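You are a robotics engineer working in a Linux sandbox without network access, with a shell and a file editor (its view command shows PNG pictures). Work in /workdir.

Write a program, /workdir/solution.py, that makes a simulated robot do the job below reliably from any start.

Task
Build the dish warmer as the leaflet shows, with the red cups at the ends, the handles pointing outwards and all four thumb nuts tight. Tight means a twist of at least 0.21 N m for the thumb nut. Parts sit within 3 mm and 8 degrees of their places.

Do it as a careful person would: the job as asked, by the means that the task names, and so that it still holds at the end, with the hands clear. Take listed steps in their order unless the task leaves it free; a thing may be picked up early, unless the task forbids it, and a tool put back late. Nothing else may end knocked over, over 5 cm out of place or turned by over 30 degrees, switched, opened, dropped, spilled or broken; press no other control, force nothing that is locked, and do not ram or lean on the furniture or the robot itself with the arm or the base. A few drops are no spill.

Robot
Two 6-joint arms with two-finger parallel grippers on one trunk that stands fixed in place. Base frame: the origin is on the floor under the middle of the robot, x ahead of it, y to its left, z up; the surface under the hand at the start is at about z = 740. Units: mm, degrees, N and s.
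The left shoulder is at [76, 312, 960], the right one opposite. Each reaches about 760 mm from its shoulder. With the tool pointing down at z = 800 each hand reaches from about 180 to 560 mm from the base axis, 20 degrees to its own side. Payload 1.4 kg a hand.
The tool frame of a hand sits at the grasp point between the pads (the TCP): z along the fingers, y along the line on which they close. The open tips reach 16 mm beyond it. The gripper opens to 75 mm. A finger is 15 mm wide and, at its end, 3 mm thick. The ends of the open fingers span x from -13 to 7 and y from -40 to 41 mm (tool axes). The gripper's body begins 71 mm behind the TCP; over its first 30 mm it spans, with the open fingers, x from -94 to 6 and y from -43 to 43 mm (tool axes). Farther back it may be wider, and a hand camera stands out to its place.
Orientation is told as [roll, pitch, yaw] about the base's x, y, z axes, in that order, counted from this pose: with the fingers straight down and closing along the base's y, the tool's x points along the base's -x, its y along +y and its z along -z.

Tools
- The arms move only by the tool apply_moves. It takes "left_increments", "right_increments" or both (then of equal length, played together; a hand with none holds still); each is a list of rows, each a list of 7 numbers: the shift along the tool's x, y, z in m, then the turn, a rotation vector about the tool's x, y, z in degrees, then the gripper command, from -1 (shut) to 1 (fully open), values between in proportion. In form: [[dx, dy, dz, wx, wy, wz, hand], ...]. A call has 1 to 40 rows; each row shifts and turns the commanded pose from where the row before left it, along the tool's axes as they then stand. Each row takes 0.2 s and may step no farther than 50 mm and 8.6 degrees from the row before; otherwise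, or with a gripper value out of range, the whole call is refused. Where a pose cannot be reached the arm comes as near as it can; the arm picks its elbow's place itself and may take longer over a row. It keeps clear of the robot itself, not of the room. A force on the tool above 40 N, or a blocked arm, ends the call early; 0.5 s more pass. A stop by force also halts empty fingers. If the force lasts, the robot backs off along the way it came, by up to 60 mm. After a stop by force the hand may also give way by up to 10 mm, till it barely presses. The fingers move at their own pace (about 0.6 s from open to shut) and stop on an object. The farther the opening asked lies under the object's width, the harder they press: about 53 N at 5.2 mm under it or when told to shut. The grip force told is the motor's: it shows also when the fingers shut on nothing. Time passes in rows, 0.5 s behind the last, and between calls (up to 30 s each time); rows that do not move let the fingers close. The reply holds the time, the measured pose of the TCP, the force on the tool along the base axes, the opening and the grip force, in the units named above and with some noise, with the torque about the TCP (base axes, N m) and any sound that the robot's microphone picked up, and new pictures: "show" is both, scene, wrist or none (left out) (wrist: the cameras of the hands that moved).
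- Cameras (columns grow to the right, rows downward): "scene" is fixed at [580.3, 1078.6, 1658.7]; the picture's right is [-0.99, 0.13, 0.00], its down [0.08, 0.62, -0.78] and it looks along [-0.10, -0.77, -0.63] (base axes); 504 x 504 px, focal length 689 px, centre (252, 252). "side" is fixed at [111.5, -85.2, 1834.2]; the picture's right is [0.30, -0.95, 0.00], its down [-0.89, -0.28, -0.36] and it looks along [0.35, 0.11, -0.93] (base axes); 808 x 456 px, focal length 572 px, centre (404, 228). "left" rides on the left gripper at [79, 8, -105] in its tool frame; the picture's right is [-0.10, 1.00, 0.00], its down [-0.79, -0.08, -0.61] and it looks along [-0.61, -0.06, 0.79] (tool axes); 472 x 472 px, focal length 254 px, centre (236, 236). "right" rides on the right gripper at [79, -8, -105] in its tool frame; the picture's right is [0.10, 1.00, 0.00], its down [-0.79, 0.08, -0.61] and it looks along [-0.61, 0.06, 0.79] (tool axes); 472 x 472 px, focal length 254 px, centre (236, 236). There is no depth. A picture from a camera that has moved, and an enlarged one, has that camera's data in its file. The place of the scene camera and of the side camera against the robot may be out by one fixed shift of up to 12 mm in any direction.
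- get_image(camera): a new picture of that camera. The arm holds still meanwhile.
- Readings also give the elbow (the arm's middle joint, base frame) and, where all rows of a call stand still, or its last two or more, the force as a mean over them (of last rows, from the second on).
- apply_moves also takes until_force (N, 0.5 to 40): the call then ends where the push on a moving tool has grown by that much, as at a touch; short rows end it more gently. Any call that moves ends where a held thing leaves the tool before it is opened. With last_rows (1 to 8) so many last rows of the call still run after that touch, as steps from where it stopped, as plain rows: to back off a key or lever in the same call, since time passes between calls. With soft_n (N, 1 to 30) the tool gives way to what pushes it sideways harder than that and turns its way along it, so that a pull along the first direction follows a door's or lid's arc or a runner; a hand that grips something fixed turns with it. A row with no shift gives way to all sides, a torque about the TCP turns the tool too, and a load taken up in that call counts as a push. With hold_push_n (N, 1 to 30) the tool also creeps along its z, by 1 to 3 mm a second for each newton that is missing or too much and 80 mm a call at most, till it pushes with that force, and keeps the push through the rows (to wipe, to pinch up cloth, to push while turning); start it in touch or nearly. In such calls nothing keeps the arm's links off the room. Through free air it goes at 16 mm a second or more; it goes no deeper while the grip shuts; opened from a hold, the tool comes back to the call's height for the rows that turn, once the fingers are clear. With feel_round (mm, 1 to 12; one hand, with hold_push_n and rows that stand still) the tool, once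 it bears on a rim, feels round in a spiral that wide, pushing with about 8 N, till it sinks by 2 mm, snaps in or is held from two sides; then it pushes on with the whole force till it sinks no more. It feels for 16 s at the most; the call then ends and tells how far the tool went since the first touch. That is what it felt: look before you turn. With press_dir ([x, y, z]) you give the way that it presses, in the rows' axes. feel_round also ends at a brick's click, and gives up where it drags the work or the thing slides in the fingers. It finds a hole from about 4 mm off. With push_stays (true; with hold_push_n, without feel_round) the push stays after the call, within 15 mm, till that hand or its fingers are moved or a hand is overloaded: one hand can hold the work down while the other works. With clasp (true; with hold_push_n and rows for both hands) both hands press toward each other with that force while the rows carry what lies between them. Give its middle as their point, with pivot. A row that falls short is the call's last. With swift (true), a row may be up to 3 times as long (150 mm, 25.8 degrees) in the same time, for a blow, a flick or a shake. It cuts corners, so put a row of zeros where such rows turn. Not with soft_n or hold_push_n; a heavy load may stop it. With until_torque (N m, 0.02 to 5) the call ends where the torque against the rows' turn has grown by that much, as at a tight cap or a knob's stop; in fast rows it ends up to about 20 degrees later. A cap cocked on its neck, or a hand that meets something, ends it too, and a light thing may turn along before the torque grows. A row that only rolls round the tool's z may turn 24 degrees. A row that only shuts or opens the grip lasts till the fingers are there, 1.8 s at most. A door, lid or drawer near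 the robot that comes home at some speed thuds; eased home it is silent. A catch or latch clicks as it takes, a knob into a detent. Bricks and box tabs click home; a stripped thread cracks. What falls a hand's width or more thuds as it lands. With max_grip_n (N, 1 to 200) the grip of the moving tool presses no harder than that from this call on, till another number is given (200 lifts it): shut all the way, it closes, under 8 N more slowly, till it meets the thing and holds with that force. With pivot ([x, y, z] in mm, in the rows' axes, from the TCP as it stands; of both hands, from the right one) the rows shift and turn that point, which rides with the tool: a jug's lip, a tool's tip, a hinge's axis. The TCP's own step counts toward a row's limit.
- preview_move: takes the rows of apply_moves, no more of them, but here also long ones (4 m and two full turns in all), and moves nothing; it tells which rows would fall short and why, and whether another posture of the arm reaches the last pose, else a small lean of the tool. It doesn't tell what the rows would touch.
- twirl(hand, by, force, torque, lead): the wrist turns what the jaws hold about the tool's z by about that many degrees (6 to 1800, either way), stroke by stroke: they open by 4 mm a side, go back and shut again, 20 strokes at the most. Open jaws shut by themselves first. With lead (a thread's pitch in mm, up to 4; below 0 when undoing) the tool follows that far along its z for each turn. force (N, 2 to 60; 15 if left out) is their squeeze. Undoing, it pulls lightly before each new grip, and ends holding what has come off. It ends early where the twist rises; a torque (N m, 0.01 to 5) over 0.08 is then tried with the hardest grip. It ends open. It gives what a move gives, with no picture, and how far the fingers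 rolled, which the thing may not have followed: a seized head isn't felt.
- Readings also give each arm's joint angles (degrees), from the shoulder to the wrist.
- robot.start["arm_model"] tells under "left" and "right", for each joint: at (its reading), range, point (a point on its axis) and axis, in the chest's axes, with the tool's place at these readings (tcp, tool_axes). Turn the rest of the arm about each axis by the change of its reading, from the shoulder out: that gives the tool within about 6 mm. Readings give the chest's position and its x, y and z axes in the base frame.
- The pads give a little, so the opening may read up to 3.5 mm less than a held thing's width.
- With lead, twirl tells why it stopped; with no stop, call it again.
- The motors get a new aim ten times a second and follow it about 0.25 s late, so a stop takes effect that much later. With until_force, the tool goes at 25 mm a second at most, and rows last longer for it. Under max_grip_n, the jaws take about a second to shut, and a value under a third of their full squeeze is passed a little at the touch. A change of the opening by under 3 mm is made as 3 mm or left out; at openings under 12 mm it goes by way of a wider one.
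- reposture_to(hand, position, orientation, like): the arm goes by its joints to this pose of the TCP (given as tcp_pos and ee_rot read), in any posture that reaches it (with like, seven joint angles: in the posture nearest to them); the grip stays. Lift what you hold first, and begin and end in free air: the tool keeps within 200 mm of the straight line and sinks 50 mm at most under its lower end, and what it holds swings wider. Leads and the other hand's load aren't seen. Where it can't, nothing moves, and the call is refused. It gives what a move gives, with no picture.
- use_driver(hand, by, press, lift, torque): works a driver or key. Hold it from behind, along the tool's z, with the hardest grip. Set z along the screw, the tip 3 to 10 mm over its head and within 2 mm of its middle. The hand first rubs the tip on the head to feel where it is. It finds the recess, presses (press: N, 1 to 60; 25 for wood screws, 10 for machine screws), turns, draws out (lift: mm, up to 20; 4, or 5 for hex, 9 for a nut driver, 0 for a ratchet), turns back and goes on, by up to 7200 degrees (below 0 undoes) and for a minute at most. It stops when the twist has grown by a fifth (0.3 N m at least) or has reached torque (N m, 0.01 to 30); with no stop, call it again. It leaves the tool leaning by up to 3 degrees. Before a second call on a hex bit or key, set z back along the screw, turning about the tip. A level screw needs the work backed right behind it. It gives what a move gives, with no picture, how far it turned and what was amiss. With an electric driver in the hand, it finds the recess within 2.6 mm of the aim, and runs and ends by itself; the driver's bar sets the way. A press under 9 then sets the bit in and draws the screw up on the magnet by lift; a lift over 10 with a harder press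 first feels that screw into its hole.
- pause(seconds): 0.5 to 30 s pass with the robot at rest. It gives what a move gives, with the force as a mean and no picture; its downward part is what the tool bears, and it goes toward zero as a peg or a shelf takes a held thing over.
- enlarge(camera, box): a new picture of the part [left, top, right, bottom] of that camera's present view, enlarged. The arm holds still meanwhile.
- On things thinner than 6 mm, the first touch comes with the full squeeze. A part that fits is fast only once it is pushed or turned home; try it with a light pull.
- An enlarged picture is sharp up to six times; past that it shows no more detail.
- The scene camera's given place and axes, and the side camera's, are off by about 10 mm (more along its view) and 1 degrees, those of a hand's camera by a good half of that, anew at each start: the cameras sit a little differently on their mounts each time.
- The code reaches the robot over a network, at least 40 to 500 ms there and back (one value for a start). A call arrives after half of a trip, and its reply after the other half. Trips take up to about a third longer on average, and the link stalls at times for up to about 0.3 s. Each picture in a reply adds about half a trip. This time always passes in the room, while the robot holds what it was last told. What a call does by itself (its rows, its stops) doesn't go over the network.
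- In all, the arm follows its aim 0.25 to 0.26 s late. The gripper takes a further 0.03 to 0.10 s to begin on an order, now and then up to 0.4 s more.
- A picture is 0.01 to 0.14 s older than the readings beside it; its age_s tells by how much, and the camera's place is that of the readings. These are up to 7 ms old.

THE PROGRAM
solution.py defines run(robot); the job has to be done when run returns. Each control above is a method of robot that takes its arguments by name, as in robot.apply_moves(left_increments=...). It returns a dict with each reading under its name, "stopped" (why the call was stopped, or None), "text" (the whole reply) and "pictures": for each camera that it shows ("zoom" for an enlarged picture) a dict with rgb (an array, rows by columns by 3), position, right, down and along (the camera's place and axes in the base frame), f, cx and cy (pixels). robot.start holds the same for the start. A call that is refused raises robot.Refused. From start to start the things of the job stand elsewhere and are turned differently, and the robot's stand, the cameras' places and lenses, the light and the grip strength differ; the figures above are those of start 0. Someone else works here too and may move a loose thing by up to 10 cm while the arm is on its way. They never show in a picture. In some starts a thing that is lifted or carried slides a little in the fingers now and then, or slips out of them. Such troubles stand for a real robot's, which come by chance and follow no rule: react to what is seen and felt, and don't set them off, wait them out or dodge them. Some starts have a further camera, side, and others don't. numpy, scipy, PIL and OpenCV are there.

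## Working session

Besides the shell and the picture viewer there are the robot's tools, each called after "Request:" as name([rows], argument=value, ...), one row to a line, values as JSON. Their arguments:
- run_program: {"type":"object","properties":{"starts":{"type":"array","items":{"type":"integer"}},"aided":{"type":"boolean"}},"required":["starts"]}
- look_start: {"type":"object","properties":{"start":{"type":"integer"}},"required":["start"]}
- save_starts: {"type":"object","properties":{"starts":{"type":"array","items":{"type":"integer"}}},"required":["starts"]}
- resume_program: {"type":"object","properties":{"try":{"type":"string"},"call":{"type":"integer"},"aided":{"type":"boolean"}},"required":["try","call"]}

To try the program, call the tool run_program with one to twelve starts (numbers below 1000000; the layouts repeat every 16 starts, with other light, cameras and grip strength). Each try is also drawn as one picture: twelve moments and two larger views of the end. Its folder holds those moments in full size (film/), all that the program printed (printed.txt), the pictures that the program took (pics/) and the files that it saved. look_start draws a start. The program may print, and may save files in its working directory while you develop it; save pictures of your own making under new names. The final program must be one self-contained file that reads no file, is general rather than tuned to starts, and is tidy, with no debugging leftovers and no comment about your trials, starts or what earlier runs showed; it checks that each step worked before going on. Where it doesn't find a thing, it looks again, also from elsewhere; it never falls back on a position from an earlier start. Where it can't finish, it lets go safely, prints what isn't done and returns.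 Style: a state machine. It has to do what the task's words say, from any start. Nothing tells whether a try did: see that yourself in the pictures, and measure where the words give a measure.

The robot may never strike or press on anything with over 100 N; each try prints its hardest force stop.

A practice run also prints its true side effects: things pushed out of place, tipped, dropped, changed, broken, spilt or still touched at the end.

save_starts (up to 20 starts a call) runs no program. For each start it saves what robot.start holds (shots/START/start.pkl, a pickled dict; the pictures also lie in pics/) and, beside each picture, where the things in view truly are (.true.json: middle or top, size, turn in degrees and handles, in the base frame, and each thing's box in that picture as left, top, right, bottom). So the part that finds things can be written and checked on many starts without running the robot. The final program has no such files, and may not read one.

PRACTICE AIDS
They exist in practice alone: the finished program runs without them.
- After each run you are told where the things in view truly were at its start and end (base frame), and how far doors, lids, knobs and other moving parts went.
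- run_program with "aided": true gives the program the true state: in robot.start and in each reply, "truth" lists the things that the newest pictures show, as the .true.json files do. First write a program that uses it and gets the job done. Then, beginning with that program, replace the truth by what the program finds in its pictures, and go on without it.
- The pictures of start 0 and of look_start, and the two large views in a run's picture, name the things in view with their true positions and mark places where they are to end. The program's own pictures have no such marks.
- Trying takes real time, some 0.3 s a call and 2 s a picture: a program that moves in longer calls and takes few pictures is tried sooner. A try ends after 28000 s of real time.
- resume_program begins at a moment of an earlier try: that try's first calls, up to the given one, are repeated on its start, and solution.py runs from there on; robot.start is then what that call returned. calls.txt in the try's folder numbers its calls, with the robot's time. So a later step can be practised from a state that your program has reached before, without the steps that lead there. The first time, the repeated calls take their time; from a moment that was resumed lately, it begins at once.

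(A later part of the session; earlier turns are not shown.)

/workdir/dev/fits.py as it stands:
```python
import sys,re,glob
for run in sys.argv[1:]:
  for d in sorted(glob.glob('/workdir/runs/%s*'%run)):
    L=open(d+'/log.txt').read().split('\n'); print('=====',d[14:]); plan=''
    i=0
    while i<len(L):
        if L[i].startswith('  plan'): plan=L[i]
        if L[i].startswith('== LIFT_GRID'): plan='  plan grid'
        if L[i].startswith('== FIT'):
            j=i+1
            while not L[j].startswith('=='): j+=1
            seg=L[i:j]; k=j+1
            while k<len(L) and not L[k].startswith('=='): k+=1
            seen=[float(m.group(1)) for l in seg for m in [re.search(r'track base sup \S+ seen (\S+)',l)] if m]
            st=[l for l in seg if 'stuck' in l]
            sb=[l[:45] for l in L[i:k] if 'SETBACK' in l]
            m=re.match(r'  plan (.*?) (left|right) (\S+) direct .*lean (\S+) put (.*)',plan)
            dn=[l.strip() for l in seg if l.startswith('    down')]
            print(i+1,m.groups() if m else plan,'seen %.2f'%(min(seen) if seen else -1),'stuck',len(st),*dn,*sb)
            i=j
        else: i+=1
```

Request:
run_program(starts=[97,98,99,100,102,107])

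```text
start 97: the program ran to its end; ended at 2135 s after 939 calls; force stops 0; side effects: none; picture: runs/039_start97/film.png
truly, at the start (base frame, mm): warmer base middle [498.0, -50.0, 792.0], turned -90.0 degrees; top grid middle [637.0, -71.0, 746.0], turned -91.0 degrees; candle cup middle [365.0, 329.0, 750.0], turned -114.0 degrees; tea light middle [536.0, 390.0, 756.0], turned -90.0 degrees; candle cup middle [447.0, 405.0, 758.0], turned -127.0 degrees; tea light middle [532.0, 333.0, 756.0], turned -167.0 degrees; candle cup middle [387.0, 163.0, 750.0], turned 140.0 degrees; tea light middle [536.0, 250.0, 756.0], turned -90.0 degrees; candle cup middle [446.0, 253.0, 758.0], turned -149.0 degrees; tea light middle [536.0, 180.0, 756.0], turned -90.0 degrees; china pillar middle [627.0, 435.0, 767.0], turned -24.0 degrees; china pillar middle [667.0, 356.0, 749.0], turned 97.0 degrees; china pillar middle [642.0, 143.0, 767.0], turned -110.0 degrees; china pillar middle [606.0, 214.0, 775.0], turned 4.0 degrees; wooden handle middle [558.0, -285.0, 756.0], turned -90.0 degrees; wooden handle middle [626.0, -447.0, 756.0], turned 92.0 degrees
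truly, at the end (base frame, mm): warmer base middle [334.0, 3.0, 792.0], turned -89.0 degrees; top grid middle [333.0, 2.0, 815.0], turned -89.0 degrees; candle cup middle [345.0, 94.0, 764.0], turned 116.0 degrees; tea light middle [347.0, -28.0, 774.0], turned -149.0 degrees; candle cup middle [347.0, -27.0, 764.0], turned 176.0 degrees; tea light middle [345.0, 94.0, 774.0], turned 162.0 degrees; candle cup middle [346.0, 34.0, 764.0], turned 111.0 degrees; tea light middle [346.0, 33.0, 774.0], turned 37.0 degrees; candle cup middle [346.0, -88.0, 764.0], turned -148.0 degrees; tea light middle [346.0, -88.0, 774.0], turned 78.0 degrees; china pillar middle [287.0, 148.0, 781.0], turned -138.0 degrees; china pillar middle [291.0, -143.0, 781.0], turned -159.0 degrees; china pillar middle [380.0, -142.0, 781.0], turned -146.0 degrees; china pillar middle [377.0, 149.0, 781.0], turned 61.0 degrees; wooden handle middle [336.0, -162.0, 829.0], turned -89.0 degrees; wooden handle middle [331.0, 168.0, 829.0], turned 91.0 degrees
The dish warmer is built, and its four nuts are tight.

start 98: the program ran to its end; ended at 2003 s after 929 calls; force stops 0; side effects: none; picture: runs/039_start98/film.png
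truly, at the start (base frame, mm): warmer base middle [498.0, -50.0, 792.0], turned -90.0 degrees; top grid middle [660.0, -39.0, 746.0], turned -90.0 degrees; candle cup middle [464.0, 320.0, 758.0], turned -90.0 degrees; tea light middle [536.0, 390.0, 756.0], turned -90.0 degrees; candle cup middle [457.0, 403.0, 758.0], turned 139.0 degrees; tea light middle [536.0, 320.0, 756.0], turned -90.0 degrees; candle cup middle [403.0, 162.0, 750.0], turned 108.0 degrees; tea light middle [536.0, 250.0, 756.0], turned -90.0 degrees; candle cup middle [401.0, 239.0, 750.0], turned 177.0 degrees; tea light middle [541.0, 156.0, 756.0], turned 37.0 degrees; china pillar middle [592.0, 418.0, 775.0], turned 82.0 degrees; china pillar middle [580.0, 338.0, 775.0], turned 17.0 degrees; china pillar middle [596.0, 164.0, 775.0], turned -63.0 degrees; china pillar middle [600.0, 214.0, 775.0], turned 24.0 degrees; wooden handle middle [558.0, -285.0, 756.0], turned -90.0 degrees; wooden handle middle [617.0, -428.0, 756.0], turned -157.0 degrees
truly, at the end (base frame, mm): warmer base middle [357.0, -54.0, 792.0], turned -93.0 degrees; top grid middle [357.0, -53.0, 815.0], turned -93.0 degrees; candle cup middle [374.0, 35.0, 764.0], turned -130.0 degrees; tea light middle [369.0, -85.0, 774.0], turned 3.0 degrees; candle cup middle [371.0, -24.0, 764.0], turned 70.0 degrees; tea light middle [372.0, -24.0, 774.0], turned -122.0 degrees; candle cup middle [369.0, -85.0, 764.0], turned -59.0 degrees; tea light middle [374.0, 35.0, 774.0], turned 51.0 degrees; candle cup middle [366.0, -145.0, 764.0], turned 81.0 degrees; tea light middle [366.0, -146.0, 774.0], turned -156.0 degrees; china pillar middle [318.0, 93.0, 781.0], turned 113.0 degrees; china pillar middle [408.0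, 89.0, 781.0], turned 30.0 degrees; china pillar middle [306.0, -197.0, 781.0], turned -128.0 degrees; china pillar middle [396.0, -201.0, 781.0], turned -17.0 degrees; wooden handle middle [350.0, -219.0, 829.0], turned -93.0 degrees; wooden handle middle [364.0, 111.0, 829.0], turned 87.0 degrees
The dish warmer is built, and its four nuts are tight.

start 99: the program ran to its end; ended at 2255 s after 991 calls; force stops 0; side effects: none; picture: runs/039_start99/film.png
truly, at the start (base frame, mm): warmer base middle [462.0, 48.0, 792.0], turned -106.0 degrees; top grid middle [656.0, 67.0, 746.0], turned -88.0 degrees; candle cup middle [364.0, 343.0, 750.0], turned 104.0 degrees; tea light middle [527.0, 522.0, 756.0], turned -84.0 degrees; candle cup middle [464.0, 490.0, 758.0], turned -90.0 degrees; tea light middle [536.0, 420.0, 756.0], turned -90.0 degrees; candle cup middle [436.0, 285.0, 758.0], turned -88.0 degrees; tea light middle [536.0, 350.0, 756.0], turned -90.0 degrees; candle cup middle [464.0, 350.0, 758.0], turned -90.0 degrees; tea light middle [644.0, 370.0, 748.0], turned 81.0 degrees; china pillar middle [632.0, 532.0, 767.0], turned 92.0 degrees; china pillar middle [602.0, 455.0, 775.0], turned 103.0 degrees; china pillar middle [642.0, 280.0, 767.0], turned 85.0 degrees; china pillar middle [596.0, 374.0, 775.0], turned 115.0 degrees; wooden handle middle [558.0, -186.0, 756.0], turned -90.0 degrees; wooden handle middle [558.0, -279.0, 756.0], turned -90.0 degrees
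truly, at the end (base frame, mm): warmer base middle [339.0, -1.0, 792.0], turned -90.0 degrees; top grid middle [339.0, -1.0, 815.0], turned -90.0 degrees; candle cup middle [351.0, -91.0, 764.0], turned 135.0 degrees; tea light middle [352.0, -32.0, 774.0], turned -152.0 degrees; candle cup middle [351.0, -31.0, 764.0], turned -159.0 degrees; tea light middle [352.0, 30.0, 774.0], turned -153.0 degrees; candle cup middle [352.0, 29.0, 764.0], turned 51.0 degrees; tea light middle [352.0, 90.0, 774.0], turned -125.0 degrees; candle cup middle [352.0, 90.0, 764.0], turned -134.0 degrees; tea light middle [351.0, -91.0, 774.0], turned 24.0 degrees; china pillar middle [294.0, -146.0, 781.0], turned 1.0 degrees; china pillar middle [294.0, 145.0, 781.0], turned 142.0 degrees; china pillar middle [383.0, -145.0, 781.0], turned 37.0 degrees; china pillar middle [384.0, 144.0, 781.0], turned 11.0 degrees; wooden handle middle [339.0, 164.0, 829.0], turned 90.0 degrees; wooden handle middle [339.0, -165.0, 829.0], turned -90.0 degrees
The dish warmer is built, and its four nuts are tight.

start 100: the program ran to its end; ended at 1956 s after 907 calls; force stops 0; side effects: none; picture: runs/039_start100/film.png
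truly, at the start (base frame, mm): warmer base middle [460.0, -144.0, 792.0], turned -96.0 degrees; top grid middle [647.0, -166.0, 746.0], turned -89.0 degrees; candle cup middle [425.0, 219.0, 756.0], turned -122.0 degrees; tea light middle [536.0, 290.0, 756.0], turned -90.0 degrees; candle cup middle [464.0, 290.0, 758.0], turned -90.0 degrees; tea light middle [619.0, 202.0, 756.0], turned -136.0 degrees; candle cup middle [464.0, 80.0, 758.0], turned -90.0 degrees; tea light middle [545.0, 192.0, 756.0], turned -149.0 degrees; candle cup middle [464.0, 150.0, 758.0], turned -90.0 degrees; tea light middle [536.0, 80.0, 756.0], turned -90.0 degrees; china pillar middle [593.0, 290.0, 775.0], turned -90.0 degrees; china pillar middle [658.0, 324.0, 749.0], turned 90.0 degrees; china pillar middle [622.0, 144.0, 775.0], turned -172.0 degrees; china pillar middle [618.0, 46.0, 775.0], turned 146.0 degrees; wooden handle middle [558.0, -385.0, 756.0], turned -90.0 degrees; wooden handle middle [616.0, -515.0, 756.0], turned 125.0 degrees
truly, at the end (base frame, mm): warmer base middle [338.0, -4.0, 792.0], turned -90.0 degrees; top grid middle [338.0, -3.0, 815.0], turned -90.0 degrees; candle cup middle [349.0, -94.0, 764.0], turned -154.0 degrees; tea light middle [351.0, 25.0, 774.0], turned -123.0 degrees; candle cup middle [351.0, 26.0, 764.0], turned 44.0 degrees; tea light middle [349.0, -94.0, 774.0], turned 172.0 degrees; candle cup middle [351.0, -34.0, 764.0], turned -113.0 degrees; tea light middle [350.0, 87.0, 774.0], turned -164.0 degrees; candle cup middle [350.0, 87.0, 764.0], turned -90.0 degrees; tea light middle [352.0, -34.0, 774.0], turned -125.0 degrees; china pillar middle [384.0, 141.0, 781.0], turned 165.0 degrees; china pillar middle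 [383.0, -149.0, 781.0], turned 171.0 degrees; china pillar middle [294.0, 142.0, 781.0], turned 75.0 degrees; china pillar middle [293.0, -149.0, 781.0], turned 91.0 degrees; wooden handle middle [338.0, -168.0, 829.0], turned -90.0 degrees; wooden handle middle [338.0, 161.0, 829.0], turned 90.0 degrees
The dish warmer is built, and its four nuts are tight.

start 102: the program ran to its end; ended at 1795 s after 899 calls; force stops 0; side effects: none; picture: runs/039_start102/film.png
truly, at the start (base frame, mm): warmer base middle [478.0, -53.0, 792.0], turned -91.0 degrees; top grid middle [643.0, -57.0, 746.0], turned -93.0 degrees; candle cup middle [377.0, 237.0, 750.0], turned -60.0 degrees; tea light middle [504.0, 392.0, 756.0], turned 102.0 degrees; candle cup middle [429.0, 433.0, 756.0], turned 134.0 degrees; tea light middle [536.0, 320.0, 756.0], turned -90.0 degrees; candle cup middle [449.0, 189.0, 758.0], turned 1.0 degrees; tea light middle [536.0, 250.0, 756.0], turned -90.0 degrees; candle cup middle [464.0, 250.0, 758.0], turned -90.0 degrees; tea light middle [536.0, 180.0, 756.0], turned -90.0 degrees; china pillar middle [556.0, 459.0, 749.0], turned 23.0 degrees; china pillar middle [657.0, 324.0, 749.0], turned -89.0 degrees; china pillar middle [574.0, 105.0, 749.0], turned -4.0 degrees; china pillar middle [644.0, 227.0, 767.0], turned -2.0 degrees; wooden handle middle [556.0, -286.0, 756.0], turned -93.0 degrees; wooden handle middle [550.0, -379.0, 756.0], turned -93.0 degrees
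truly, at the end (base frame, mm): warmer base middle [337.0, -11.0, 792.0], turned -93.0 degrees; top grid middle [336.0, -10.0, 815.0], turned -93.0 degrees; candle cup middle [354.0, 79.0, 764.0], turned 179.0 degrees; tea light middle [354.0, 79.0, 774.0], turned 62.0 degrees; candle cup middle [348.0, -42.0, 764.0], turned -112.0 degrees; tea light middle [347.0, -43.0, 774.0], turned 20.0 degrees; candle cup middle [351.0, 18.0, 764.0], turned 165.0 degrees; tea light middle [352.0, 18.0, 774.0], turned 71.0 degrees; candle cup middle [344.0, -101.0, 764.0], turned 42.0 degrees; tea light middle [345.0, -101.0, 774.0], turned -135.0 degrees; china pillar middle [374.0, -158.0, 781.0], turned 111.0 degrees; china pillar middle [300.0, 137.0, 781.0], turned 31.0 degrees; china pillar middle [284.0, -153.0, 781.0], turned 179.0 degrees; china pillar middle [390.0, 132.0, 781.0], turned 60.0 degrees; wooden handle middle [328.0, -175.0, 829.0], turned -93.0 degrees; wooden handle middle [346.0, 154.0, 829.0], turned 87.0 degrees
The dish warmer is built, and its four nuts are tight.

start 107: the program ran to its end; ended at 1710 s after 910 calls; force stops 0; side effects: none; picture: runs/039_start107/film.png
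truly, at the start (base frame, mm): warmer base middle [504.0, -53.0, 792.0], turned -90.0 degrees; top grid middle [654.0, -60.0, 746.0], turned -92.0 degrees; candle cup middle [369.0, 316.0, 750.0], turned -130.0 degrees; tea light middle [573.0, 379.0, 756.0], turned 32.0 degrees; candle cup middle [469.0, 434.0, 756.0], turned -172.0 degrees; tea light middle [536.0, 320.0, 756.0], turned -90.0 degrees; candle cup middle [489.0, 181.0, 758.0], turned -90.0 degrees; tea light middle [536.0, 250.0, 756.0], turned -90.0 degrees; candle cup middle [391.0, 196.0, 750.0], turned -21.0 degrees; tea light middle [643.0, 206.0, 748.0], turned -98.0 degrees; china pillar middle [662.0, 394.0, 749.0], turned -90.0 degrees; china pillar middle [593.0, 320.0, 775.0], turned -90.0 degrees; china pillar middle [595.0, 115.0, 749.0], turned -29.0 degrees; china pillar middle [568.0, 199.0, 775.0], turned 92.0 degrees; wooden handle middle [549.0, -273.0, 756.0], turned 95.0 degrees; wooden handle middle [552.0, -377.0, 756.0], turned -90.0 degrees
truly, at the end (base frame, mm): warmer base middle [350.0, -6.0, 792.0], turned -89.0 degrees; top grid middle [349.0, -7.0, 815.0], turned -89.0 degrees; candle cup middle [359.0, 85.0, 764.0], turned 126.0 degrees; tea light middle [363.0, -37.0, 774.0], turned -21.0 degrees; candle cup middle [363.0, -36.0, 764.0], turned 64.0 degrees; tea light middle [362.0, 24.0, 774.0], turned -149.0 degrees; candle cup middle [362.0, 24.0, 764.0], turned 58.0 degrees; tea light middle [360.0, 85.0, 774.0], turned 49.0 degrees; candle cup middle [364.0, -96.0, 764.0], turned -19.0 degrees; tea light middle [364.0, -97.0, 774.0], turned -144.0 degrees; china pillar middle [398.0, -149.0, 781.0], turned -2.0 degrees; china pillar middle [302.0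, 138.0, 781.0], turned -40.0 degrees; china pillar middle [308.0, -151.0, 781.0], turned -97.0 degrees; china pillar middle [391.0, 141.0, 781.0], turned 119.0 degrees; wooden handle middle [345.0, 159.0, 829.0], turned 91.0 degrees; wooden handle middle [355.0, -171.0, 829.0], turned -89.0 degrees
The dish warmer is built, and its four nuts are tight.
```

```bash
cd /workdir; for r in runs/039_*; do echo == $r; grep -nE "SETBACK|CRASH|!!" $r/log.txt | grep -v "torque\|sound" | cut -c1-170; done; python3 dev/fits.py 039 | grep -vE "stuck 0( down.*)?$" | cut -c1-170
```

```text
== runs/039_start100
216:SETBACK the red cup is not where it was
672:SETBACK the grid is not where it was
== runs/039_start102
485:SETBACK the base is not where it was
555:SETBACK an arm has not got where it was sent
== runs/039_start107
== runs/039_start97
653:SETBACK the base is not where it was
770:    !! apply_moves stopped in row 7 (left hand): the held thing left the tool; the commanded pose is now the measured one | left joints allow a turn about the tool's 
771:SETBACK the grid has slipped out of the hand
1094:    !! apply_moves stopped in row 15 (left hand): the held thing left the tool; the commanded pose is now the measured one | left joints allow a turn about the tool'
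== runs/039_start98
23:SETBACK an arm has not got where it was sent
630:SETBACK the base is not where it was
== runs/039_start99
373:SETBACK the tea light is not where it was
1218:    !! apply_moves stopped in row 12 (left hand): the held thing left the tool; the commanded pose is now the measured one | left joints allow a turn about the tool'
1327:    !! apply_moves stopped in row 13 (right hand): the held thing left the tool; the commanded pose is now the measured one | right joints allow a turn about the too
===== 039_start100
347 ('tea light', 'left', '0.20', '0/0', '[341. -28. 793.]') seen 0.29 stuck 1
423 ('snuffer', 'right', '0.10', '0/0', '[285.  -2. 776.]') seen 0.09 stuck 1
465 ('pillar', 'left', '0.04', '22/22', '[371. 150. 798.]') seen 0.40 stuck 2 down [-0.12  0.2   1.34]
1210 ('thumb nut', 'right', '0.04', '0/0', '[ 286. -146.  859.]') seen 0.31 stuck 1
===== 039_start102
333 ('tea light', 'left', '0.14', '0/0', '[342. -33. 793.]') seen 0.27 stuck 1
373 ('tea light', 'left', '0.16', '0/0', '[340. -94. 793.]') seen 0.19 stuck 1
577 ('pillar', 'right', '0.13', '45/45', '[ 373. -154.  798.]') seen 0.09 stuck 1 down [-0.56  0.13  5.03]
695   plan grid seen 0.30 stuck 2 down [-0.45  1.49  1.92] [-0.58  1.16  3.  ]
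834 ('handle', 'right', '0.40', '30/30', '[369. 158. 842.]') seen 0.20 stuck 1
1008 ('thumb nut', 'right', '0.08', '22/22', '[288. 143. 861.]') seen 0.30 stuck 2
===== 039_start107
309 ('tea light', 'left', '0.16', '0/0', '[362.  16. 793.]') seen 0.30 stuck 1
359 ('tea light', 'left', '0.26', '22/23', '[360. -41. 792.]') seen 0.37 stuck 1
400 ('tea light', 'left', '0.36', '30/30', '[ 360. -102.  792.]') seen 0.24 stuck 1
507 ('pillar', 'left', '0.04', '22/23', '[393. 127. 798.]') seen 0.14 stuck 2 down [ 0.61 -1.27  0.79]
566 ('pillar', 'left', '0.06', '30/30', '[304. 128. 799.]') seen 0.24 stuck 1 down [0.98 0.33 2.21]
859 ('handle', 'right', '0.24', '45/45', '[345. 173. 843.]') seen 0.26 stuck 1
1009 ('thumb nut', 'right', '0.08', '22/22', '[305. 129. 861.]') seen 0.31 stuck 1
1122 ('thumb nut', 'right', '0.04', '0/0', '[ 397. -158.  859.]') seen 0.33 stuck 1
===== 039_start97
205 ('blue cup', 'left', '0.02', '0/0', '[350. -28. 778.]') seen 0.16 stuck 1
245 ('red cup', 'left', '0.03', '22/23', '[348. -85. 778.]') seen 0.17 stuck 1
330 ('tea light', 'left', '0.16', '0/0', '[349.  33. 793.]') seen 0.28 stuck 1
550 ('pillar', 'left', '0.12', '30/30', '[297. 155. 799.]') seen 0.69 stuck 1 down [-0.96 -0.29  0.61]
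603 ('pillar', 'left', '0.13', '38/38', '[ 377. -139.  799.]') seen 0.05 stuck 2 down [0.09 1.47 5.19] SETBACK the base is not where it was
676 ('pillar', 'left', '0.23', '45/45', '[ 299. -138.  817.]') seen 0.03 stuck 3 down [ 3.98 -0.18 22.18]
801   plan grid seen 0.23 stuck 3 down [ 0.92 -0.42  1.03] [-0.43 -0.52 -0.09]
907 ('handle', 'right', '0.10', '15/15', '[ 340. -186.  845.]') seen 0.25 stuck 1
963 ('handle', 'right', '0.44', '34/38', '[332. 145. 843.]') seen 0.30 stuck 1
1122 ('thumb nut', 'right', '0.08', '22/22', '[291. 145. 861.]') seen 0.31 stuck 1
===== 039_start98
240 ('red cup', 'left', '0.12', '23/22', '[ 360. -130.  778.]') seen 0.16 stuck 1
482 ('pillar', 'left', '0.03', '22/22', '[396.  99. 798.]') seen 0.15 stuck 2 down [-1.65 -0.32  4.55]
585 ('pillar', 'left', '0.16', '38/37', '[ 393. -179.  799.]') seen 0.04 stuck 1 down [ 1.52 -0.59  8.82] SETBACK the base is not where it was
658 ('pillar', 'left', '0.08', '30/30', '[ 305. -181.  799.]') seen 0.15 stuck 2 down [-0.28  0.32  7.71]
884 ('handle', 'left', '0.18', '0/0', '[355. 146. 845.]') seen 0.20 stuck 2
936 ('thumb nut', 'right', '0.10', '22/23', '[395. 102. 861.]') seen 0.20 stuck 3
1057 ('thumb nut', 'right', '0.07', '8/7', '[310. 104. 861.]') seen 0.28 stuck 1
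1163 ('thumb nut', 'right', '0.04', '0/0', '[ 396. -186.  859.]') seen 0.16 stuck 1
===== 039_start99
221 ('red cup', 'left', '0.07', '22/23', '[350. -88. 778.]') seen 0.17 stuck 1
297 ('tea light', 'left', '0.17', '0/0', '[354.  30. 793.]') seen 0.29 stuck 1
339 ('tea light', 'left', '0.22', '8/7', '[351. -32. 793.]') seen 0.27 stuck 1
452 ('snuffer', 'right', '0.12', '23/23', '[300.  -5. 777.]') seen 0.18 stuck 3
644 ('pillar', 'left', '0.17', '38/38', '[ 295. -141.  799.]') seen 0.15 stuck 2 down [-0.77 -0.22  7.1 ]
730   plan grid seen 0.21 stuck 5 down [0.96 0.75 2.22] [0.97 0.32 1.61]
943 ('thumb nut', 'right', '0.10', '12/37', '[383. 140. 860.]') seen 0.18 stuck 5
1103 ('thumb nut', 'right', '0.08', '22/23', '[295. 143. 861.]') seen 0.31 stuck 1
1346 ('thumb nut', 'right', '0.04', '0/0', '[ 295. -147.  859.]') seen 0.34 stuck 1
```

View /workdir/runs/039_start98/film.png

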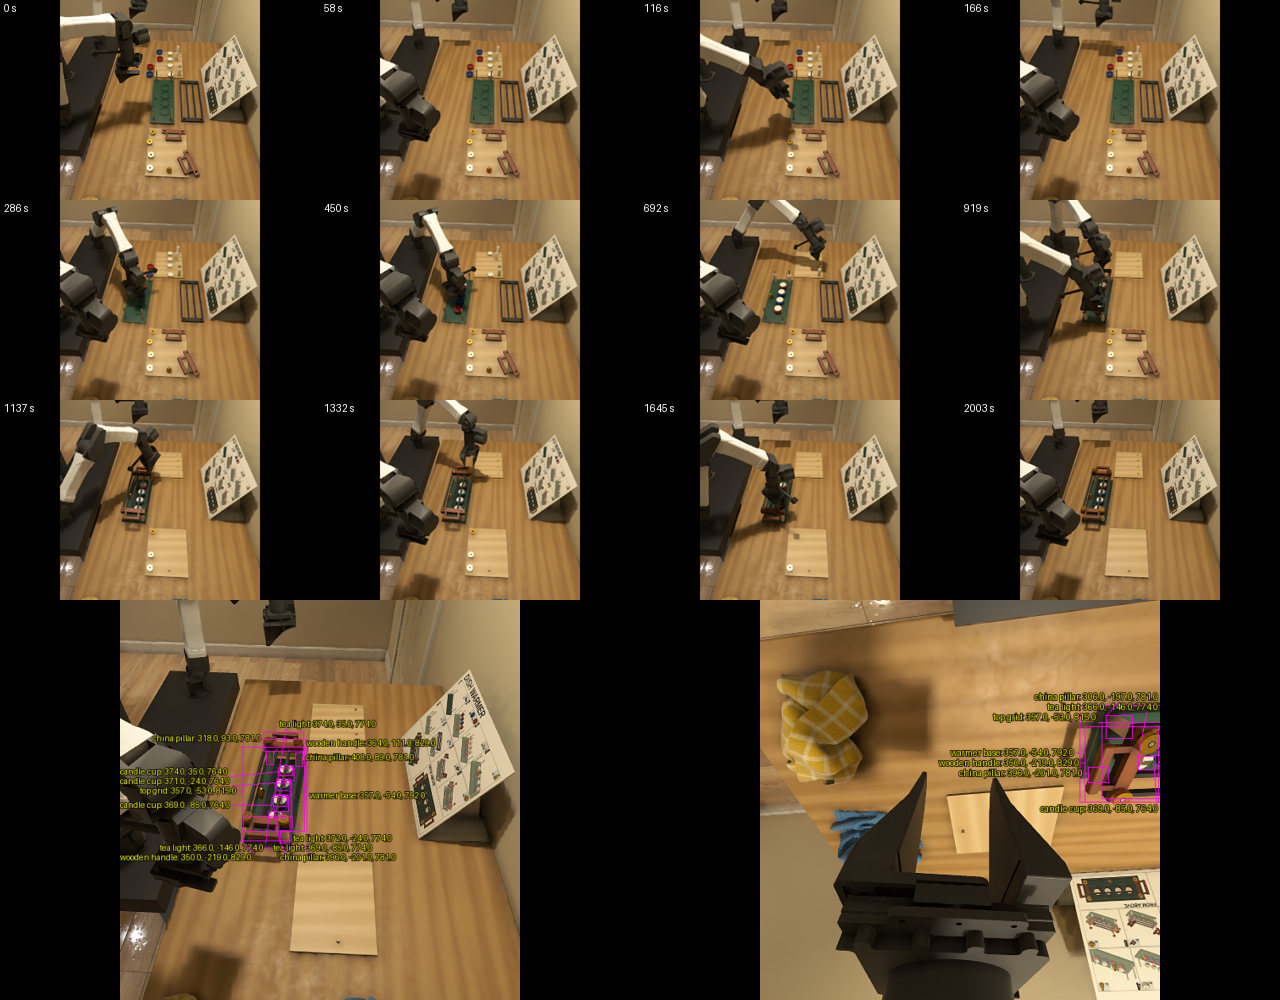

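```bash
cd /workdir; p(){ echo "--- $1 $2"; sed -n "$2p" runs/039_start$1/log.txt | cut -c1-210; }; p 102 470,500; p 102 540,560; p 98 17,26
```

```text
--- 102 470,500
    track pillar sup 0.95 seen 0.65 [ 0.13  0.15 -0.09 -0.04  0.11  0.  ] #125
    in hand [ 3.2  -0.1  18.91] [-0.5   0.01 -0.86]
    track base sup 0.80 seen 0.09 [-0.42  0.69  0.1  -0.15  0.01 -0.21] #126
    offset [ 1.01  0.34 82.52] tilt 0.14
    left 33 touch miss [-0.91 -1.69 -1.87 -0.15  0.08  0.06] lead [ 0.    0.78 -1.2   0.89  1.02 -0.45] F [-2.9, 4.9, -0.5] w 18.30
    track pillar sup 0.94 seen 0.65 [ 0.07  0.13 -0.07  0.02  0.09  0.  ] #127
    in hand [ 3.18 -0.08 18.93] [-0.5   0.01 -0.86]
    track base sup 0.79 seen 0.09 [-1.1  -1.57  0.73 -0.3  -0.09 -0.3 ] #128
    offset [ 0.59 -0.58 63.37] tilt 0.20
    left 7 touch miss [ 0.17 -0.28  0.68 -0.09  0.26  0.11] lead [ 0.08  0.99  1.07 -1.25  0.22  0.04] F [0.0, -0.5, 2.4] w 18.30
    down [0.3  0.06 2.71]
    left 9 free miss [-0.59  1.47  1.14 -0.08 -0.06 -0.05] lead [-0.08 -0.86 -1.43  0.79  0.04  0.56] F [-2.1, 0.2, -4.7] w 28.30
== CHECK call 286 t 525.80 cpu 49.97
    track base sup 0.82 seen 0.04 [ 1.12  1.44  1.12  0.16 -0.15  0.02] #129
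    track base sup 0.83 seen 0.04 [ 1.4   0.93  1.01 -0.01 -0.19  0.05] #130
SETBACK the base is not where it was
== RECOVER call 288 t 525.80 cpu 50.08
== CHOOSE call 290 t 528.10 cpu 50.08
== SEARCH call 290 t 528.10 cpu 50.08
    left 9 free miss [ 1.05 -0.38  2.53  0.14 -0.4   0.47] lead [-0.29 -0.81 -0.62  0.48 -0.79  1.33] F [2.0, 0.3, -2.2] w 28.30
    right 25 free miss [ 0.53  3.3   1.66  0.6  -0.17  0.29] lead [ 0.16  1.   -0.59  0.19  0.95 -0.6 ] F [-2.9, -5.7, -1.8] w 0.00
  likely [(np.float64(0.57), array([331.,  -4., 739.]))]
  searched base []
    right 9 free miss [-0.78  0.5   1.5  -0.19  0.34  0.04] lead [-0.43 -0.69  1.29 -1.56 -0.93  0.65] F [4.2, 2.3, 1.6] w 0.00
  likely [(np.float64(0.62), array([331.,  -3., 739.]))]
  searched base []
    right 28 free miss [ 2.1   0.92  1.21 -0.27 -0.44  0.16] lead [-0.5   0.74  0.32 -0.79 -1.22  0.76] F [-1.5, 1.4, 1.8] w 0.00
  likely [(np.float64(0.65), array([330.,  -3., 739.]))]
  searched base [(np.float64(0.65), array([330.,  -3., 739.]), 0)]
== CHOOSE call 297 t 550.00 cpu 52.39
== CHOOSE call 297 t 550.00 cpu 52.39
--- 102 540,560
== CHECK call 321 t 598.20 cpu 53.72
    track base sup 0.82 seen 0.07 [ 1.95  1.4   0.65  0.56 -0.25  0.51] #144
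    track pillar sup 0.82 seen 0.92 [-0.04  0.05  0.49 -0.29  0.08 -0.  ] #145
  checked pillar True [-0.05  0.04  0.28 -0.28  0.07 -0.  ]
== CHOOSE call 322 t 598.20 cpu 53.82
== CHOOSE call 322 t 598.20 cpu 53.82
  plan pillar left 0.39 direct [532. 476. 750.] lean 45/45 put [ 376. -139.  798.]
== PICK call 322 t 598.20 cpu 54.88
    left 19 free miss [-1.76  3.26 -0.55  0.35  0.45  0.4 ] lead [ 0.03  1.2  -0.82  0.57 -1.39  1.09] F [-9.8, -7.6, 0.0] w 34.40
    track pillar sup 0.90 seen 1.00 [ 2.53  2.44  1.52  0.3   0.13 -0.49] #146
    left 5 free miss [-2.6   1.66 -0.36  0.01  0.49  0.36] lead [ 0.48  1.5   0.32 -0.84 -1.12 -0.6 ] F [-3.8, -1.8, 2.4] w 34.40
    left 2 touch miss [-0.73  2.26  0.25  0.26  0.13  0.17] lead [ 0.42  1.31  0.9  -0.9  -1.16  0.84] F [-0.4, -0.5, 1.7] w 34.40
    left 1 touch miss [-1.23  2.67  0.69  0.14 -0.07  0.32] lead [ 0.55 -1.83  0.17 -0.44 -0.95 -0.77] F [1.8, 1.5, -2.5] w 34.40
    gripped [17.6] 20
    left 6 free miss [15.35 11.14 -2.99  2.92 -3.89 -0.33] lead [-0.25  0.68 -0.13  5.    0.61  0.46] F [-11.9, -9.5, -1.2] w 17.60
SETBACK an arm has not got where it was sent
== RECOVER call 330 t 614.80 cpu 54.98
    left 6 touch miss [26.54 20.33 15.5   5.85 -7.66 -0.12] lead [-0.2  -0.9  -0.53  8.47  0.67  0.72] F [6.8, 2.4, -2.9] w 17.60
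== CHOOSE call 333 t 619.10 cpu 55.00
== SET_DOWN call 333 t 619.10 cpu 55.03
    left 19 free miss [-3.79 -0.77 -6.05  0.46  1.07 -0.26] lead [-0.04  0.32  0.98 -1.36  0.69 -0.85] F [3.0, 0.2, 0.5] w 17.60
--- 98 17,26
  sight 1 sup 0.82 seen 0.93 [ 3.16 -0.36 -0.64 -0.1  -0.08  0.23]
    left 7 free miss [-3.61  1.64 -3.65  0.57  0.89  0.43] lead [-0.27 -0.72  0.04 -1.29 -1.45  1.  ] F [4.7, -1.1, -0.7] w 0.00
  sight 1 sup 0.84 seen 0.86 [-1.97  3.07  1.31  0.42  0.08  0.07]
    left 14 free miss [ 0.98  0.98  5.13 -0.27 -0.7   0.31] lead [ 0.41  2.1  -1.52  1.08  0.86  0.97] F [-12.6, 3.4, -3.0] w 0.00
  sight 1 sup 0.81 seen 0.97 [ 4.28 -4.05  1.79 -0.4  -0.75 -0.02]
    left 18 free miss [ -1.64   2.6  -27.44   4.16   2.14   0.1 ] lead [ 0.24 -2.86  2.02 -1.17  1.42  0.8 ] F [3.0, -13.8, 0.3] w 0.00
SETBACK an arm has not got where it was sent
== RECOVER call 27 t 48.90 cpu 3.64
== CALIBRATE call 29 t 50.80 cpu 3.65
    left 23 free miss [ 1.45 -0.97  1.12 -0.28  0.07 -0.15] lead [-0.45 -1.34  1.31 -1.22 -0.66 -0.74] F [5.5, 3.2, 2.7] w 0.00
```

```bash
cd /workdir; p(){ echo "--- $1 $2"; sed -n "$2p" runs/039_start$1/log.txt | cut -c1-210; }; p 97 640,800
```

```text
--- 97 640,800
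    track base sup 0.81 seen 0.06 [-0.75 -0.95  0.15 -0.   -0.04 -0.14] #179
    offset [-0.37 -0.25 78.23] tilt 1.10
    left 35 touch miss [ 0.62 -4.37  3.01 -1.01 -0.42 -0.2 ] lead [ 0.1   1.25 -1.04  1.62  1.09 -0.7 ] F [-3.2, 4.8, 0.4] w 18.60
    track pillar sup 0.86 seen 0.67 [ 0.06 -0.11 -0.03 -0.03  0.2  -0.  ] #180
    in hand [ 5.91  0.07 17.51] [-0.62  0.   -0.78]
    track base sup 0.82 seen 0.07 [-0.74 -0.57 -0.1   0.01 -0.02 -0.02] #181
    offset [-0.29 -0.22 68.21] tilt 1.12
    left 8 touch miss [ 2.83 -4.29  3.05 -0.98 -0.67 -0.15] lead [0.01 1.15 0.97 0.21 0.98 0.69] F [1.1, -1.1, 2.2] w 18.60
    down [0.09 1.47 5.19]
    left 9 free miss [ 0.22  0.06 -0.1  -0.32 -0.11 -0.13] lead [ 0.07 -1.47 -1.67  1.37  0.2  -0.1 ] F [0.0, -0.2, -4.4] w 28.50
== CHECK call 370 t 791.60 cpu 55.68
    track base sup 0.84 seen 0.02 [ 0.88 -0.9   1.41 -0.23 -0.05  0.09] #182
    track base sup 0.82 seen 0.03 [ 0.51 -0.39  1.06 -0.16  0.09  0.04] #183
SETBACK the base is not where it was
== RECOVER call 372 t 791.60 cpu 55.80
== CHOOSE call 374 t 795.10 cpu 55.81
== SEARCH call 374 t 795.10 cpu 55.81
    left 25 free miss [-2.49  0.03 -3.49  0.21  0.82 -0.27] lead [-0.27  0.49  0.59  0.39 -1.22 -1.03] F [1.2, -1.1, 1.0] w 0.00
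  likely [(np.float64(0.59), array([336.,   3., 741.]))]
  searched base []
    left 13 free miss [ 1.14  1.53 -0.1   0.26 -0.07  0.03] lead [ 0.54 -0.64  0.79 -0.94  0.78  0.46] F [3.9, -1.8, 2.8] w 0.00
  likely [(np.float64(0.65), array([336.,   2., 740.]))]
  searched base [(np.float64(0.65), array([336.,   2., 740.]), 1)]
== CHOOSE call 378 t 808.20 cpu 57.53
== CHOOSE call 378 t 808.20 cpu 57.53
  plan pillar left 0.23 direct [674. 354. 750.] lean 45/45 put [ 299. -138.  817.]
== PICK call 378 t 808.20 cpu 57.96
    left 13 free miss [-2.89 -0.49  0.01 -0.15  0.3   0.06] lead [-0.24  1.65 -1.73 -0.9  -0.82  0.94] F [-8.0, -0.9, 1.4] w 33.90
    track pillar sup 0.83 seen 1.00 [ 2.28 -0.14  1.08  0.03 -0.33  0.65] #186
    left 5 free miss [-3.59  0.39 -0.83 -0.08  0.5   0.45] lead [ 0.25  1.64  0.02 -0.99  0.59 -0.46] F [-1.5, 0.5, 3.4] w 33.90
    left 2 touch miss [ 0.39  0.47  2.81  0.05 -0.07 -0.25] lead [ 0.08  1.59 -1.05 -1.06 -0.67  0.54] F [-8.6, 0.0, 2.6] w 33.90
    left 1 touch miss [-0.28  0.38  0.83 -0.12 -0.01  0.11] lead [ 0.3   1.43  0.6  -0.83  0.92 -0.68] F [-1.8, 0.1, 3.0] w 33.90
    gripped [17.7] 20
    left 6 free miss [ 0.23  0.29 -1.93  0.    0.    0.  ] lead [ 0.03 -2.14  0.69  0.99  0.02 -0.02] F [9.0, 1.3, -3.1] w 17.70
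    track pillar sup 0.89 seen 0.87 [ 0.68 -0.13 -3.12 -0.56  5.19 -1.44] #187
    in hand [-16.    -0.61  31.27] [-0.64 -0.03  0.77]
== FIT call 387 t 825.50 cpu 58.14
    left 23 free miss [ 0.15  0.83 -2.7   0.57 -0.36 -0.11] lead [ 0.2   1.15 -1.13  0.69 -1.53 -0.83] F [-9.2, 7.6, -1.1] w 17.40
    track pillar sup 0.92 seen 0.69 [-0.02 -0.03  0.17 -0.02  0.01 -0.  ] #188
    in hand [-15.98  -0.61  31.27] [-0.64 -0.03  0.77]
    track base sup 0.69 seen 0.13 [-2.8   1.39 -1.91  0.61  0.51 -0.43] #189
    offset [  3.87   1.1  113.06] tilt 175.11
    lowest 2
    left 2 free miss [ 1.52  0.99  0.47 -0.08 -0.09  0.25] lead [ 0.45 -0.14  0.36 -0.52  0.87 -0.75] F [5.1, -2.5, 1.7] w 17.40
    track pillar sup 0.91 seen 0.87 [ 0.04 -0.11  0.04 -0.24 -0.05  0.  ] #190
    in hand [-15.95  -0.67  31.27] [-0.64 -0.03  0.77]
    track base sup 0.79 seen 0.04 [ 3.21 -0.63 -0.04  0.34 -0.59  0.04] #191
    track base sup 0.68 seen 0.15 [ 0.96 -1.61 -0.55 -0.37  0.43  0.13] #192
    offset [-1.57  0.35 98.13] tilt 179.80
    left 8 touch miss [-0.67 -1.63  9.6  -1.09  0.99  0.37] lead [ 0.35  1.75  1.17 -1.51  1.48 -0.59] F [2.9, -0.3, 5.6] w 17.40
    track pillar sup 0.90 seen 0.69 [ 0.01  0.    0.06  0.   -0.02  0.  ] #193
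    in hand [-15.93  -0.67  31.26] [-0.64 -0.03  0.77]
    track base sup 0.81 seen 0.04 [ 0.03 -1.5  -1.65 -0.1  -0.22 -0.03] #194
    track base sup 0.68 seen 0.13 [ 0.14 -0.4  -0.86 -0.06  0.48 -0.01] #195
    offset [ 2.45 -2.11 91.76] tilt 178.57
    stuck 90.60 [ 2.51 -2.16 90.95] trim [0. 0. 0.]
    left 35 touch miss [-0.99 -3.54 12.79 -1.82  0.39  0.22] lead [ 0.18  2.35 -1.04  0.74  2.45 -0.55] F [-9.0, 7.2, 1.2] w 17.40
    track pillar sup 0.92 seen 0.69 [ 0.03 -0.01  0.11  0.   -0.01  0.  ] #196
    in hand [-15.92  -0.67  31.25] [-0.64 -0.03  0.77]
    track base sup 0.81 seen 0.04 [-0.44 -0.72 -1.55 -0.1  -0.17 -0.  ] #197
    offset [ 2.93  0.88 92.58] tilt 177.92
    stuck 90.60 [ 3.05  0.81 91.19] trim [-1.76  1.51  0.  ]
    left 35 touch miss [-2.09 -3.82  2.71 -1.43  0.5  -0.05] lead [ 0.02  1.47 -1.6   1.75  0.49 -0.67] F [-7.4, 5.6, -0.5] w 17.40
    track pillar sup 0.91 seen 0.69 [ 0.02 -0.    0.07  0.01 -0.03  0.  ] #198
    in hand [-15.91  -0.68  31.24] [-0.64 -0.03  0.77]
    track base sup 0.82 seen 0.04 [ 0.03  1.41 -0.04 -0.04  0.07  0.13] #199
    track base sup 0.73 seen 0.13 [ 0.03  2.59  0.87  0.45  0.31 -0.  ] #200
    offset [ 2.92 -1.83 78.56] tilt 178.40
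    left 35 touch miss [-2.55 -5.85 12.35 -1.86 -0.07 -0.07] lead [-0.2   2.43 -1.09  1.16  2.15 -0.4 ] F [-8.3, 6.2, 2.4] w 17.40
    track pillar sup 0.93 seen 0.69 [ 0.04 -0.01 -0.06  0.04 -0.03  0.  ] #201
    in hand [-15.92  -0.68  31.25] [-0.64 -0.03  0.77]
    track base sup 0.81 seen 0.04 [ 0.48 -1.39 -1.53 -0.2  -0.21  0.04] #202
    track base sup 0.73 seen 0.13 [ 0.57  0.01 -1.34  0.17  0.46 -0.22] #203
    offset [ 3.7  -1.89 78.15] tilt 178.10
    stuck 77.00 [ 3.77 -1.92 77.35] trim [-3.89  0.95  0.  ]
    left 36 touch miss [-2.56 -6.34  5.95 -2.01  0.77 -0.13] lead [-0.11  1.27 -0.8   1.36  1.1  -0.68] F [-4.1, 2.7, 0.9] w 17.40
    track pillar sup 0.91 seen 0.69 [ 0.02  0.03 -0.02  0.05 -0.02 -0.  ] #204
    in hand [-15.92  -0.69  31.25] [-0.64 -0.03  0.77]
    track base sup 0.81 seen 0.03 [ 0.3  -0.35 -0.68 -0.16 -0.09  0.18] #205
    track base sup 0.72 seen 0.12 [ 0.03  0.29  0.78 -0.04  0.32  0.33] #206
    offset [ 3.72 -1.91 68.63] tilt 177.93
    left 8 touch miss [-0.71 -5.77 19.68 -3.08  1.53  0.12] lead [-0.13  2.42  1.32 -1.63  4.13  0.51] F [0.4, 0.8, 5.4] w 17.40
    down [ 3.98 -0.18 22.18]
    left 9 free miss [ 0.21 -1.23  2.38 -0.38 -0.43 -0.05] lead [-0.09 -1.8  -0.92  0.93 -0.03  0.07] F [1.9, -2.0, -2.6] w 27.60
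== CHECK call 410 t 889.60 cpu 60.10
    track base sup 0.73 seen 0.07 [-1.09 -1.74 -2.23 -0.27  0.32 -0.01] #207
    track pillar sup 0.87 seen 0.92 [-0.62 -0.2   2.88  0.19  2.71  0.  ] #208
  checked pillar True [-0.67 -0.23  1.1   0.38  2.64 -0.  ]
== CHOOSE call 411 t 889.60 cpu 60.34
== CHOOSE call 411 t 889.60 cpu 60.34
== LIFT_GRID call 411 t 889.60 cpu 60.35
  grid risk inf
  haul grid 2 0.58 [520. -40. 746.] 90.00 height 8.00
    left 12 free miss [ 4.03 -0.01  7.91 -0.38 -1.08  0.2 ] lead [-0.11  1.88 -0.8  -0.52  0.74  0.8 ] F [-4.6, 2.8, 1.6] w 36.60
    right 13 free miss [-2.16  3.25  0.64 -0.26  0.46  0.05] lead [-0.19  1.3  -0.79 -1.62  0.49  0.61] F [-11.5, -2.2, 1.0] w 35.70
    track grid sup 0.90 seen 0.50 [ 2.87  3.27 -1.57  0.18 -0.75  0.48] #209
    track grid sup 0.91 seen 0.32 [-0.81  0.64 -1.89 -0.39 -0.36 -0.06] #210
    left 5 free miss [-1.51 -2.68  2.66 -0.32  0.02 -0.48] lead [-0.43  1.89  0.16 -0.66 -0.47  0.68] F [0.5, -1.4, 3.4] w 36.60
    right 5 free miss [-3.36  1.36 -0.88  0.06  0.84  0.62] lead [-0.31  1.42  0.64 -1.61 -0.39 -0.46] F [-2.8, 0.9, 2.6] w 35.70
    left 3 touch miss [ 0.44 -2.44  2.69 -0.14 -0.27 -0.18] lead [-0.43  1.49 -0.   -0.83  0.88 -0.78] F [-7.8, 2.4, 2.1] w 36.60
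    right 3 touch miss [-2.45  0.23  1.14 -0.1   0.65  0.  ] lead [-0.06  1.53  0.83 -1.78  0.84  0.75] F [-4.8, -0.7, 3.1] w 35.70
    left 1 touch miss [-1.67 -2.06  0.26 -0.05 -0.07 -0.43] lead [-0.47  0.03 -0.18 -0.22  0.11  0.62] F [4.7, -3.4, 1.5] w 36.60
    right 1 touch miss [-0.75  0.73  2.33  0.03  0.04  0.02] lead [-0.31  1.73 -1.37 -0.96  0.   -0.06] F [-13.1, -1.1, 1.8] w 35.70
    gripped [21.6, 21.6] 22
    left 2 touch miss [-1.26 -0.09 -5.74 -0.1   0.4  -0.05] lead [ 0.02 -3.11 -1.45  0.95  0.32  0.05] F [2.4, -0.9, -4.9] w 21.60
    right 2 touch miss [-1.3   1.39 -5.03 -0.06  0.3   0.04] lead [-0.17 -3.06 -1.43  0.8  -0.05 -0.09] F [2.8, 1.5, -6.1] w 21.60
    left 1 touch miss [-2.16 -0.7  -5.25 -0.02  0.5  -0.1 ] lead [-0.09 -3.03 -1.47  0.75  1.14  0.08] F [-0.8, -0.6, -6.2] w 21.60
    right 1 touch miss [-2.09  0.59 -5.24  0.1   0.5   0.16] lead [-0.27 -2.94 -0.73  0.73 -0.61 -0.79] F [2.8, 1.0, -5.0] w 21.60
    left 23 touch miss [-6.93  0.1  -5.3  -0.03  1.61 -0.03] lead [ 0.12 -2.5   0.31 -1.77  1.6  -0.38] F [7.8, -4.0, -4.2] w 21.60
    right 23 touch miss [-5.34  3.3  -6.3   0.16  1.7   0.25] lead [-0.11 -2.94  1.02 -2.36  1.38  0.37] F [8.0, 2.1, -6.0] w 21.60
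    left 2 touch miss [-1.38  0.89  1.73  0.13  0.42  0.03] lead [-0.19  1.19 -0.3  -1.71  1.03  0.81] F [-3.3, 1.5, 2.2] w 21.60
    right 2 touch miss [-0.77  1.05  2.28 -0.04  0.5   0.23] lead [-0.33  1.11  0.98 -2.14  1.1  -0.74] F [0.6, 1.1, 3.0] w 21.60
    left 5 free miss [ 0.49 -0.41  1.31 -0.24 -0.32 -0.05] lead [ 0.01 -1.39 -1.35  1.08  0.09 -0.02] F [0.1, 0.9, -4.5] w 31.80
    right 5 free miss [ 1.69  1.43 -0.7  -0.   -0.1   0.1 ] lead [-0.12 -2.14 -0.63  0.74 -0.03  0.  ] F [-0.8, -0.3, -4.0] w 31.50
    track grid sup 0.92 seen 0.55 [ 1.88  3.61 -2.5   0.17 -0.66  0.44] #211
== CHOOSE call 431 t 929.20 cpu 60.88
== LIFT_GRID call 431 t 929.20 cpu 60.88
  grid risk 0.28
    right 11 free miss [ 0.04  0.43  2.22  0.1  -0.4   0.26] lead [-0.19 -0.66  0.95  0.45 -0.58 -0.49] F [4.2, 0.0, 1.9] w 31.50
    left 4 free miss [-1.67 -2.85 -4.69  0.03  0.63 -0.45] lead [-0.55  0.38 -0.57  0.45 -0.63  0.71] F [-7.5, 2.4, -0.7] w 35.70
    right 10 free miss [ 0.33  2.49 -0.15 -0.24  0.25  0.05] lead [-0.1   0.66 -0.13 -1.51  0.64  0.55] F [-7.9, -1.4, -0.6] w 35.40
    track grid sup 0.90 seen 0.45 [-0.85  1.14 -1.43  0.07 -0.58  0.11] #212
    track grid sup 0.93 seen 0.45 [-2.19 -2.75 -1.91 -0.34 -0.42 -0.29] #213
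    left 5 free miss [-0.02 -0.3   1.37  0.18  0.04 -0.61] lead [-0.32  1.28  1.01 -1.14  0.85  0.25] F [0.7, -0.5, 2.0] w 35.70
    right 5 free miss [-0.22  2.62  2.41  0.04  0.05  0.59] lead [-0.53  1.37  1.06 -1.28 -0.74 -0.53] F [0.8, 1.2, 3.4] w 35.40
    left 3 touch miss [-1.18 -0.82 -0.03 -0.03  0.02 -0.06] lead [-0.13  1.45  0.35 -0.61  0.02 -0.73] F [1.0, 0.1, 2.8] w 35.70
    right 3 touch miss [ 0.11  1.87  2.01 -0.05 -0.05  0.26] lead [-0.48  1.38  0.95 -1.12  0.82  0.84] F [-0.5, 0.6, 2.4] w 35.40
    left 1 touch miss [-0.36 -1.37  1.16 -0.11 -0.08 -0.29] lead [-0.37  1.47 -1.21  0.75  0.11  0.67] F [-10.2, 2.5, 0.7] w 35.70
    right 1 touch miss [ 0.16  2.92  1.02  0.04 -0.25  0.29] lead [-0.59  1.39  0.65 -0.62 -0.03 -0.06] F [-1.6, 0.2, 3.0] w 35.40
    gripped [21.6, 21.6] 22
    !! apply_moves stopped in row 7 (left hand): the held thing left the tool; the commanded pose is now the measured one | left joints allow a turn about the tool's z of: [150.0, -90.0] right joints allow a tu
SETBACK the grid has slipped out of the hand
== RECOVER call 443 t 953.90 cpu 61.19
    right 11 touch miss [-2.35  7.39  2.15  1.24  0.2   1.38] lead [-0.72  1.36  0.22 -0.76  0.56 -0.25] F [0.3, -0.3, 1.9] w 21.60
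    right 5 free miss [ 2.29  3.92  0.86  1.16 -0.29  0.31] lead [-0.   -2.06 -0.7   1.05  1.09  0.02] F [-0.9, -0.5, -4.0] w 31.80
    left 7 touch miss [ 1.5   0.06  1.45 -0.28 -0.42  0.22] lead [ 0.36 -1.51 -1.14  1.02  0.06 -0.67] F [0.0, 1.4, -4.4] w 8.10
    right 7 touch miss [ 1.18  2.28  1.86  1.26 -0.29  0.14] lead [ 0.19 -1.58 -1.22  1.2   1.18 -0.  ] F [-1.2, -0.7, -3.6] w 39.60
== CHOOSE call 455 t 975.70 cpu 61.23
== SEARCH call 455 t 975.70 cpu 61.23
    left 10 free miss [-1.42  3.9   1.99  0.05 -0.22  0.15] lead [ 0.66 -0.94  1.16  0.44 -0.8   0.05] F [2.2, 0.7, 0.8] w 8.10
    right 21 free miss [ 0.07 -0.74 -1.38 -0.08  0.26  0.01] lead [ 0.38 -1.28  0.63 -0.8   1.09 -0.75] F [2.5, 5.0, -1.7] w 0.00
  likely [(np.float64(0.77), array([517., -27., 747.])), (np.float64(0.28), array([334.,   1., 815.])), (np.float64(0.31), array([334.,   1., 851.])), (np.float64(0.32), array([334.,   1., 837.]))]
  searched grid [(np.float64(0.77), array([517., -27., 747.]), 0)]
    right 8 free miss [-0.2  -0.25 -0.8  -0.28 -0.42 -0.2 ] lead [-0.41 -0.84 -1.79  1.51 -1.35  0.59] F [0.2, 0.4, -4.0] w 0.00
  likely [(np.float64(0.83), array([517., -27., 747.])), (np.float64(0.26), array([334.,   1., 815.])), (np.float64(0.28), array([334.,   1., 851.])), (np.float64(0.29), array([334.,   1., 837.]))]
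  searched grid [(np.float64(0.83), array([517., -27., 747.]), 0)]
== CHOOSE call 460 t 988.80 cpu 61.54
== LIFT_GRID call 460 t 988.80 cpu 61.54
  grid risk 0.30
    right 18 free miss [-0.15 -0.06 -0.4   0.02  0.22  0.16] lead [-0.29 -1.12 -1.07  0.63  0.78  0.91] F [0.1, 0.7, -3.1] w 0.00
    left 11 free miss [-0.32 -1.7  -1.86  0.13  0.23 -0.12] lead [ 0.03  0.73 -0.61 -1.03  0.82 -0.72] F [-9.1, 3.9, -0.3] w 36.00
    right 10 free miss [-2.73  1.15  0.01 -0.16  0.15  0.07] lead [-0.03  1.57 -1.73 -0.7   0.72  0.64] F [-9.5, -3.3, 0.1] w 36.00
    track grid sup 0.91 seen 0.46 [ 1.26  2.1  -2.06  0.12 -0.69  0.2 ] #216
    track grid sup 0.92 seen 0.45 [ 0.01 -0.14 -1.78 -0.2  -0.55  0.05] #217
    left 5 free miss [ 0.11 -1.67  0.93 -0.23  0.1  -0.48] lead [-0.33  1.18  1.07 -1.05 -0.53  0.48] F [-0.1, -1.6, 2.3] w 36.00
    right 5 free miss [-0.75  2.05  0.95  0.03 -0.05  0.44] lead [-0.5   1.43  0.57 -0.77 -0.8  -0.62] F [-0.5, 0.3, 2.3] w 36.00
    left 2 touch miss [ 0.36 -0.52  1.28  0.26 -0.16  0.05] lead [-0.39  1.32  0.9  -1.    0.53 -0.68] F [0.5, 0.0, 4.0] w 36.00
    right 2 touch miss [-0.83  1.61  0.44  0.04 -0.15  0.04] lead [-0.45  1.51  0.3  -0.48 -0.05  0.63] F [-1.7, -0.4, 2.8] w 36.00
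    gripped [21.6, 21.6] 22
    left 14 touch miss [-0.83 -1.09 -1.48  0.02  0.53 -0.14] lead [ 0.12 -1.81  0.76 -1.02  1.1  -0.77] F [5.2, -2.6, -1.8] w 21.60
    right 14 touch miss [-0.33  2.   -3.05  0.14  0.4   0.33] lead [ 0.07 -1.95  0.53 -0.44  1.21  0.88] F [7.1, 3.4, -1.4] w 21.60
```

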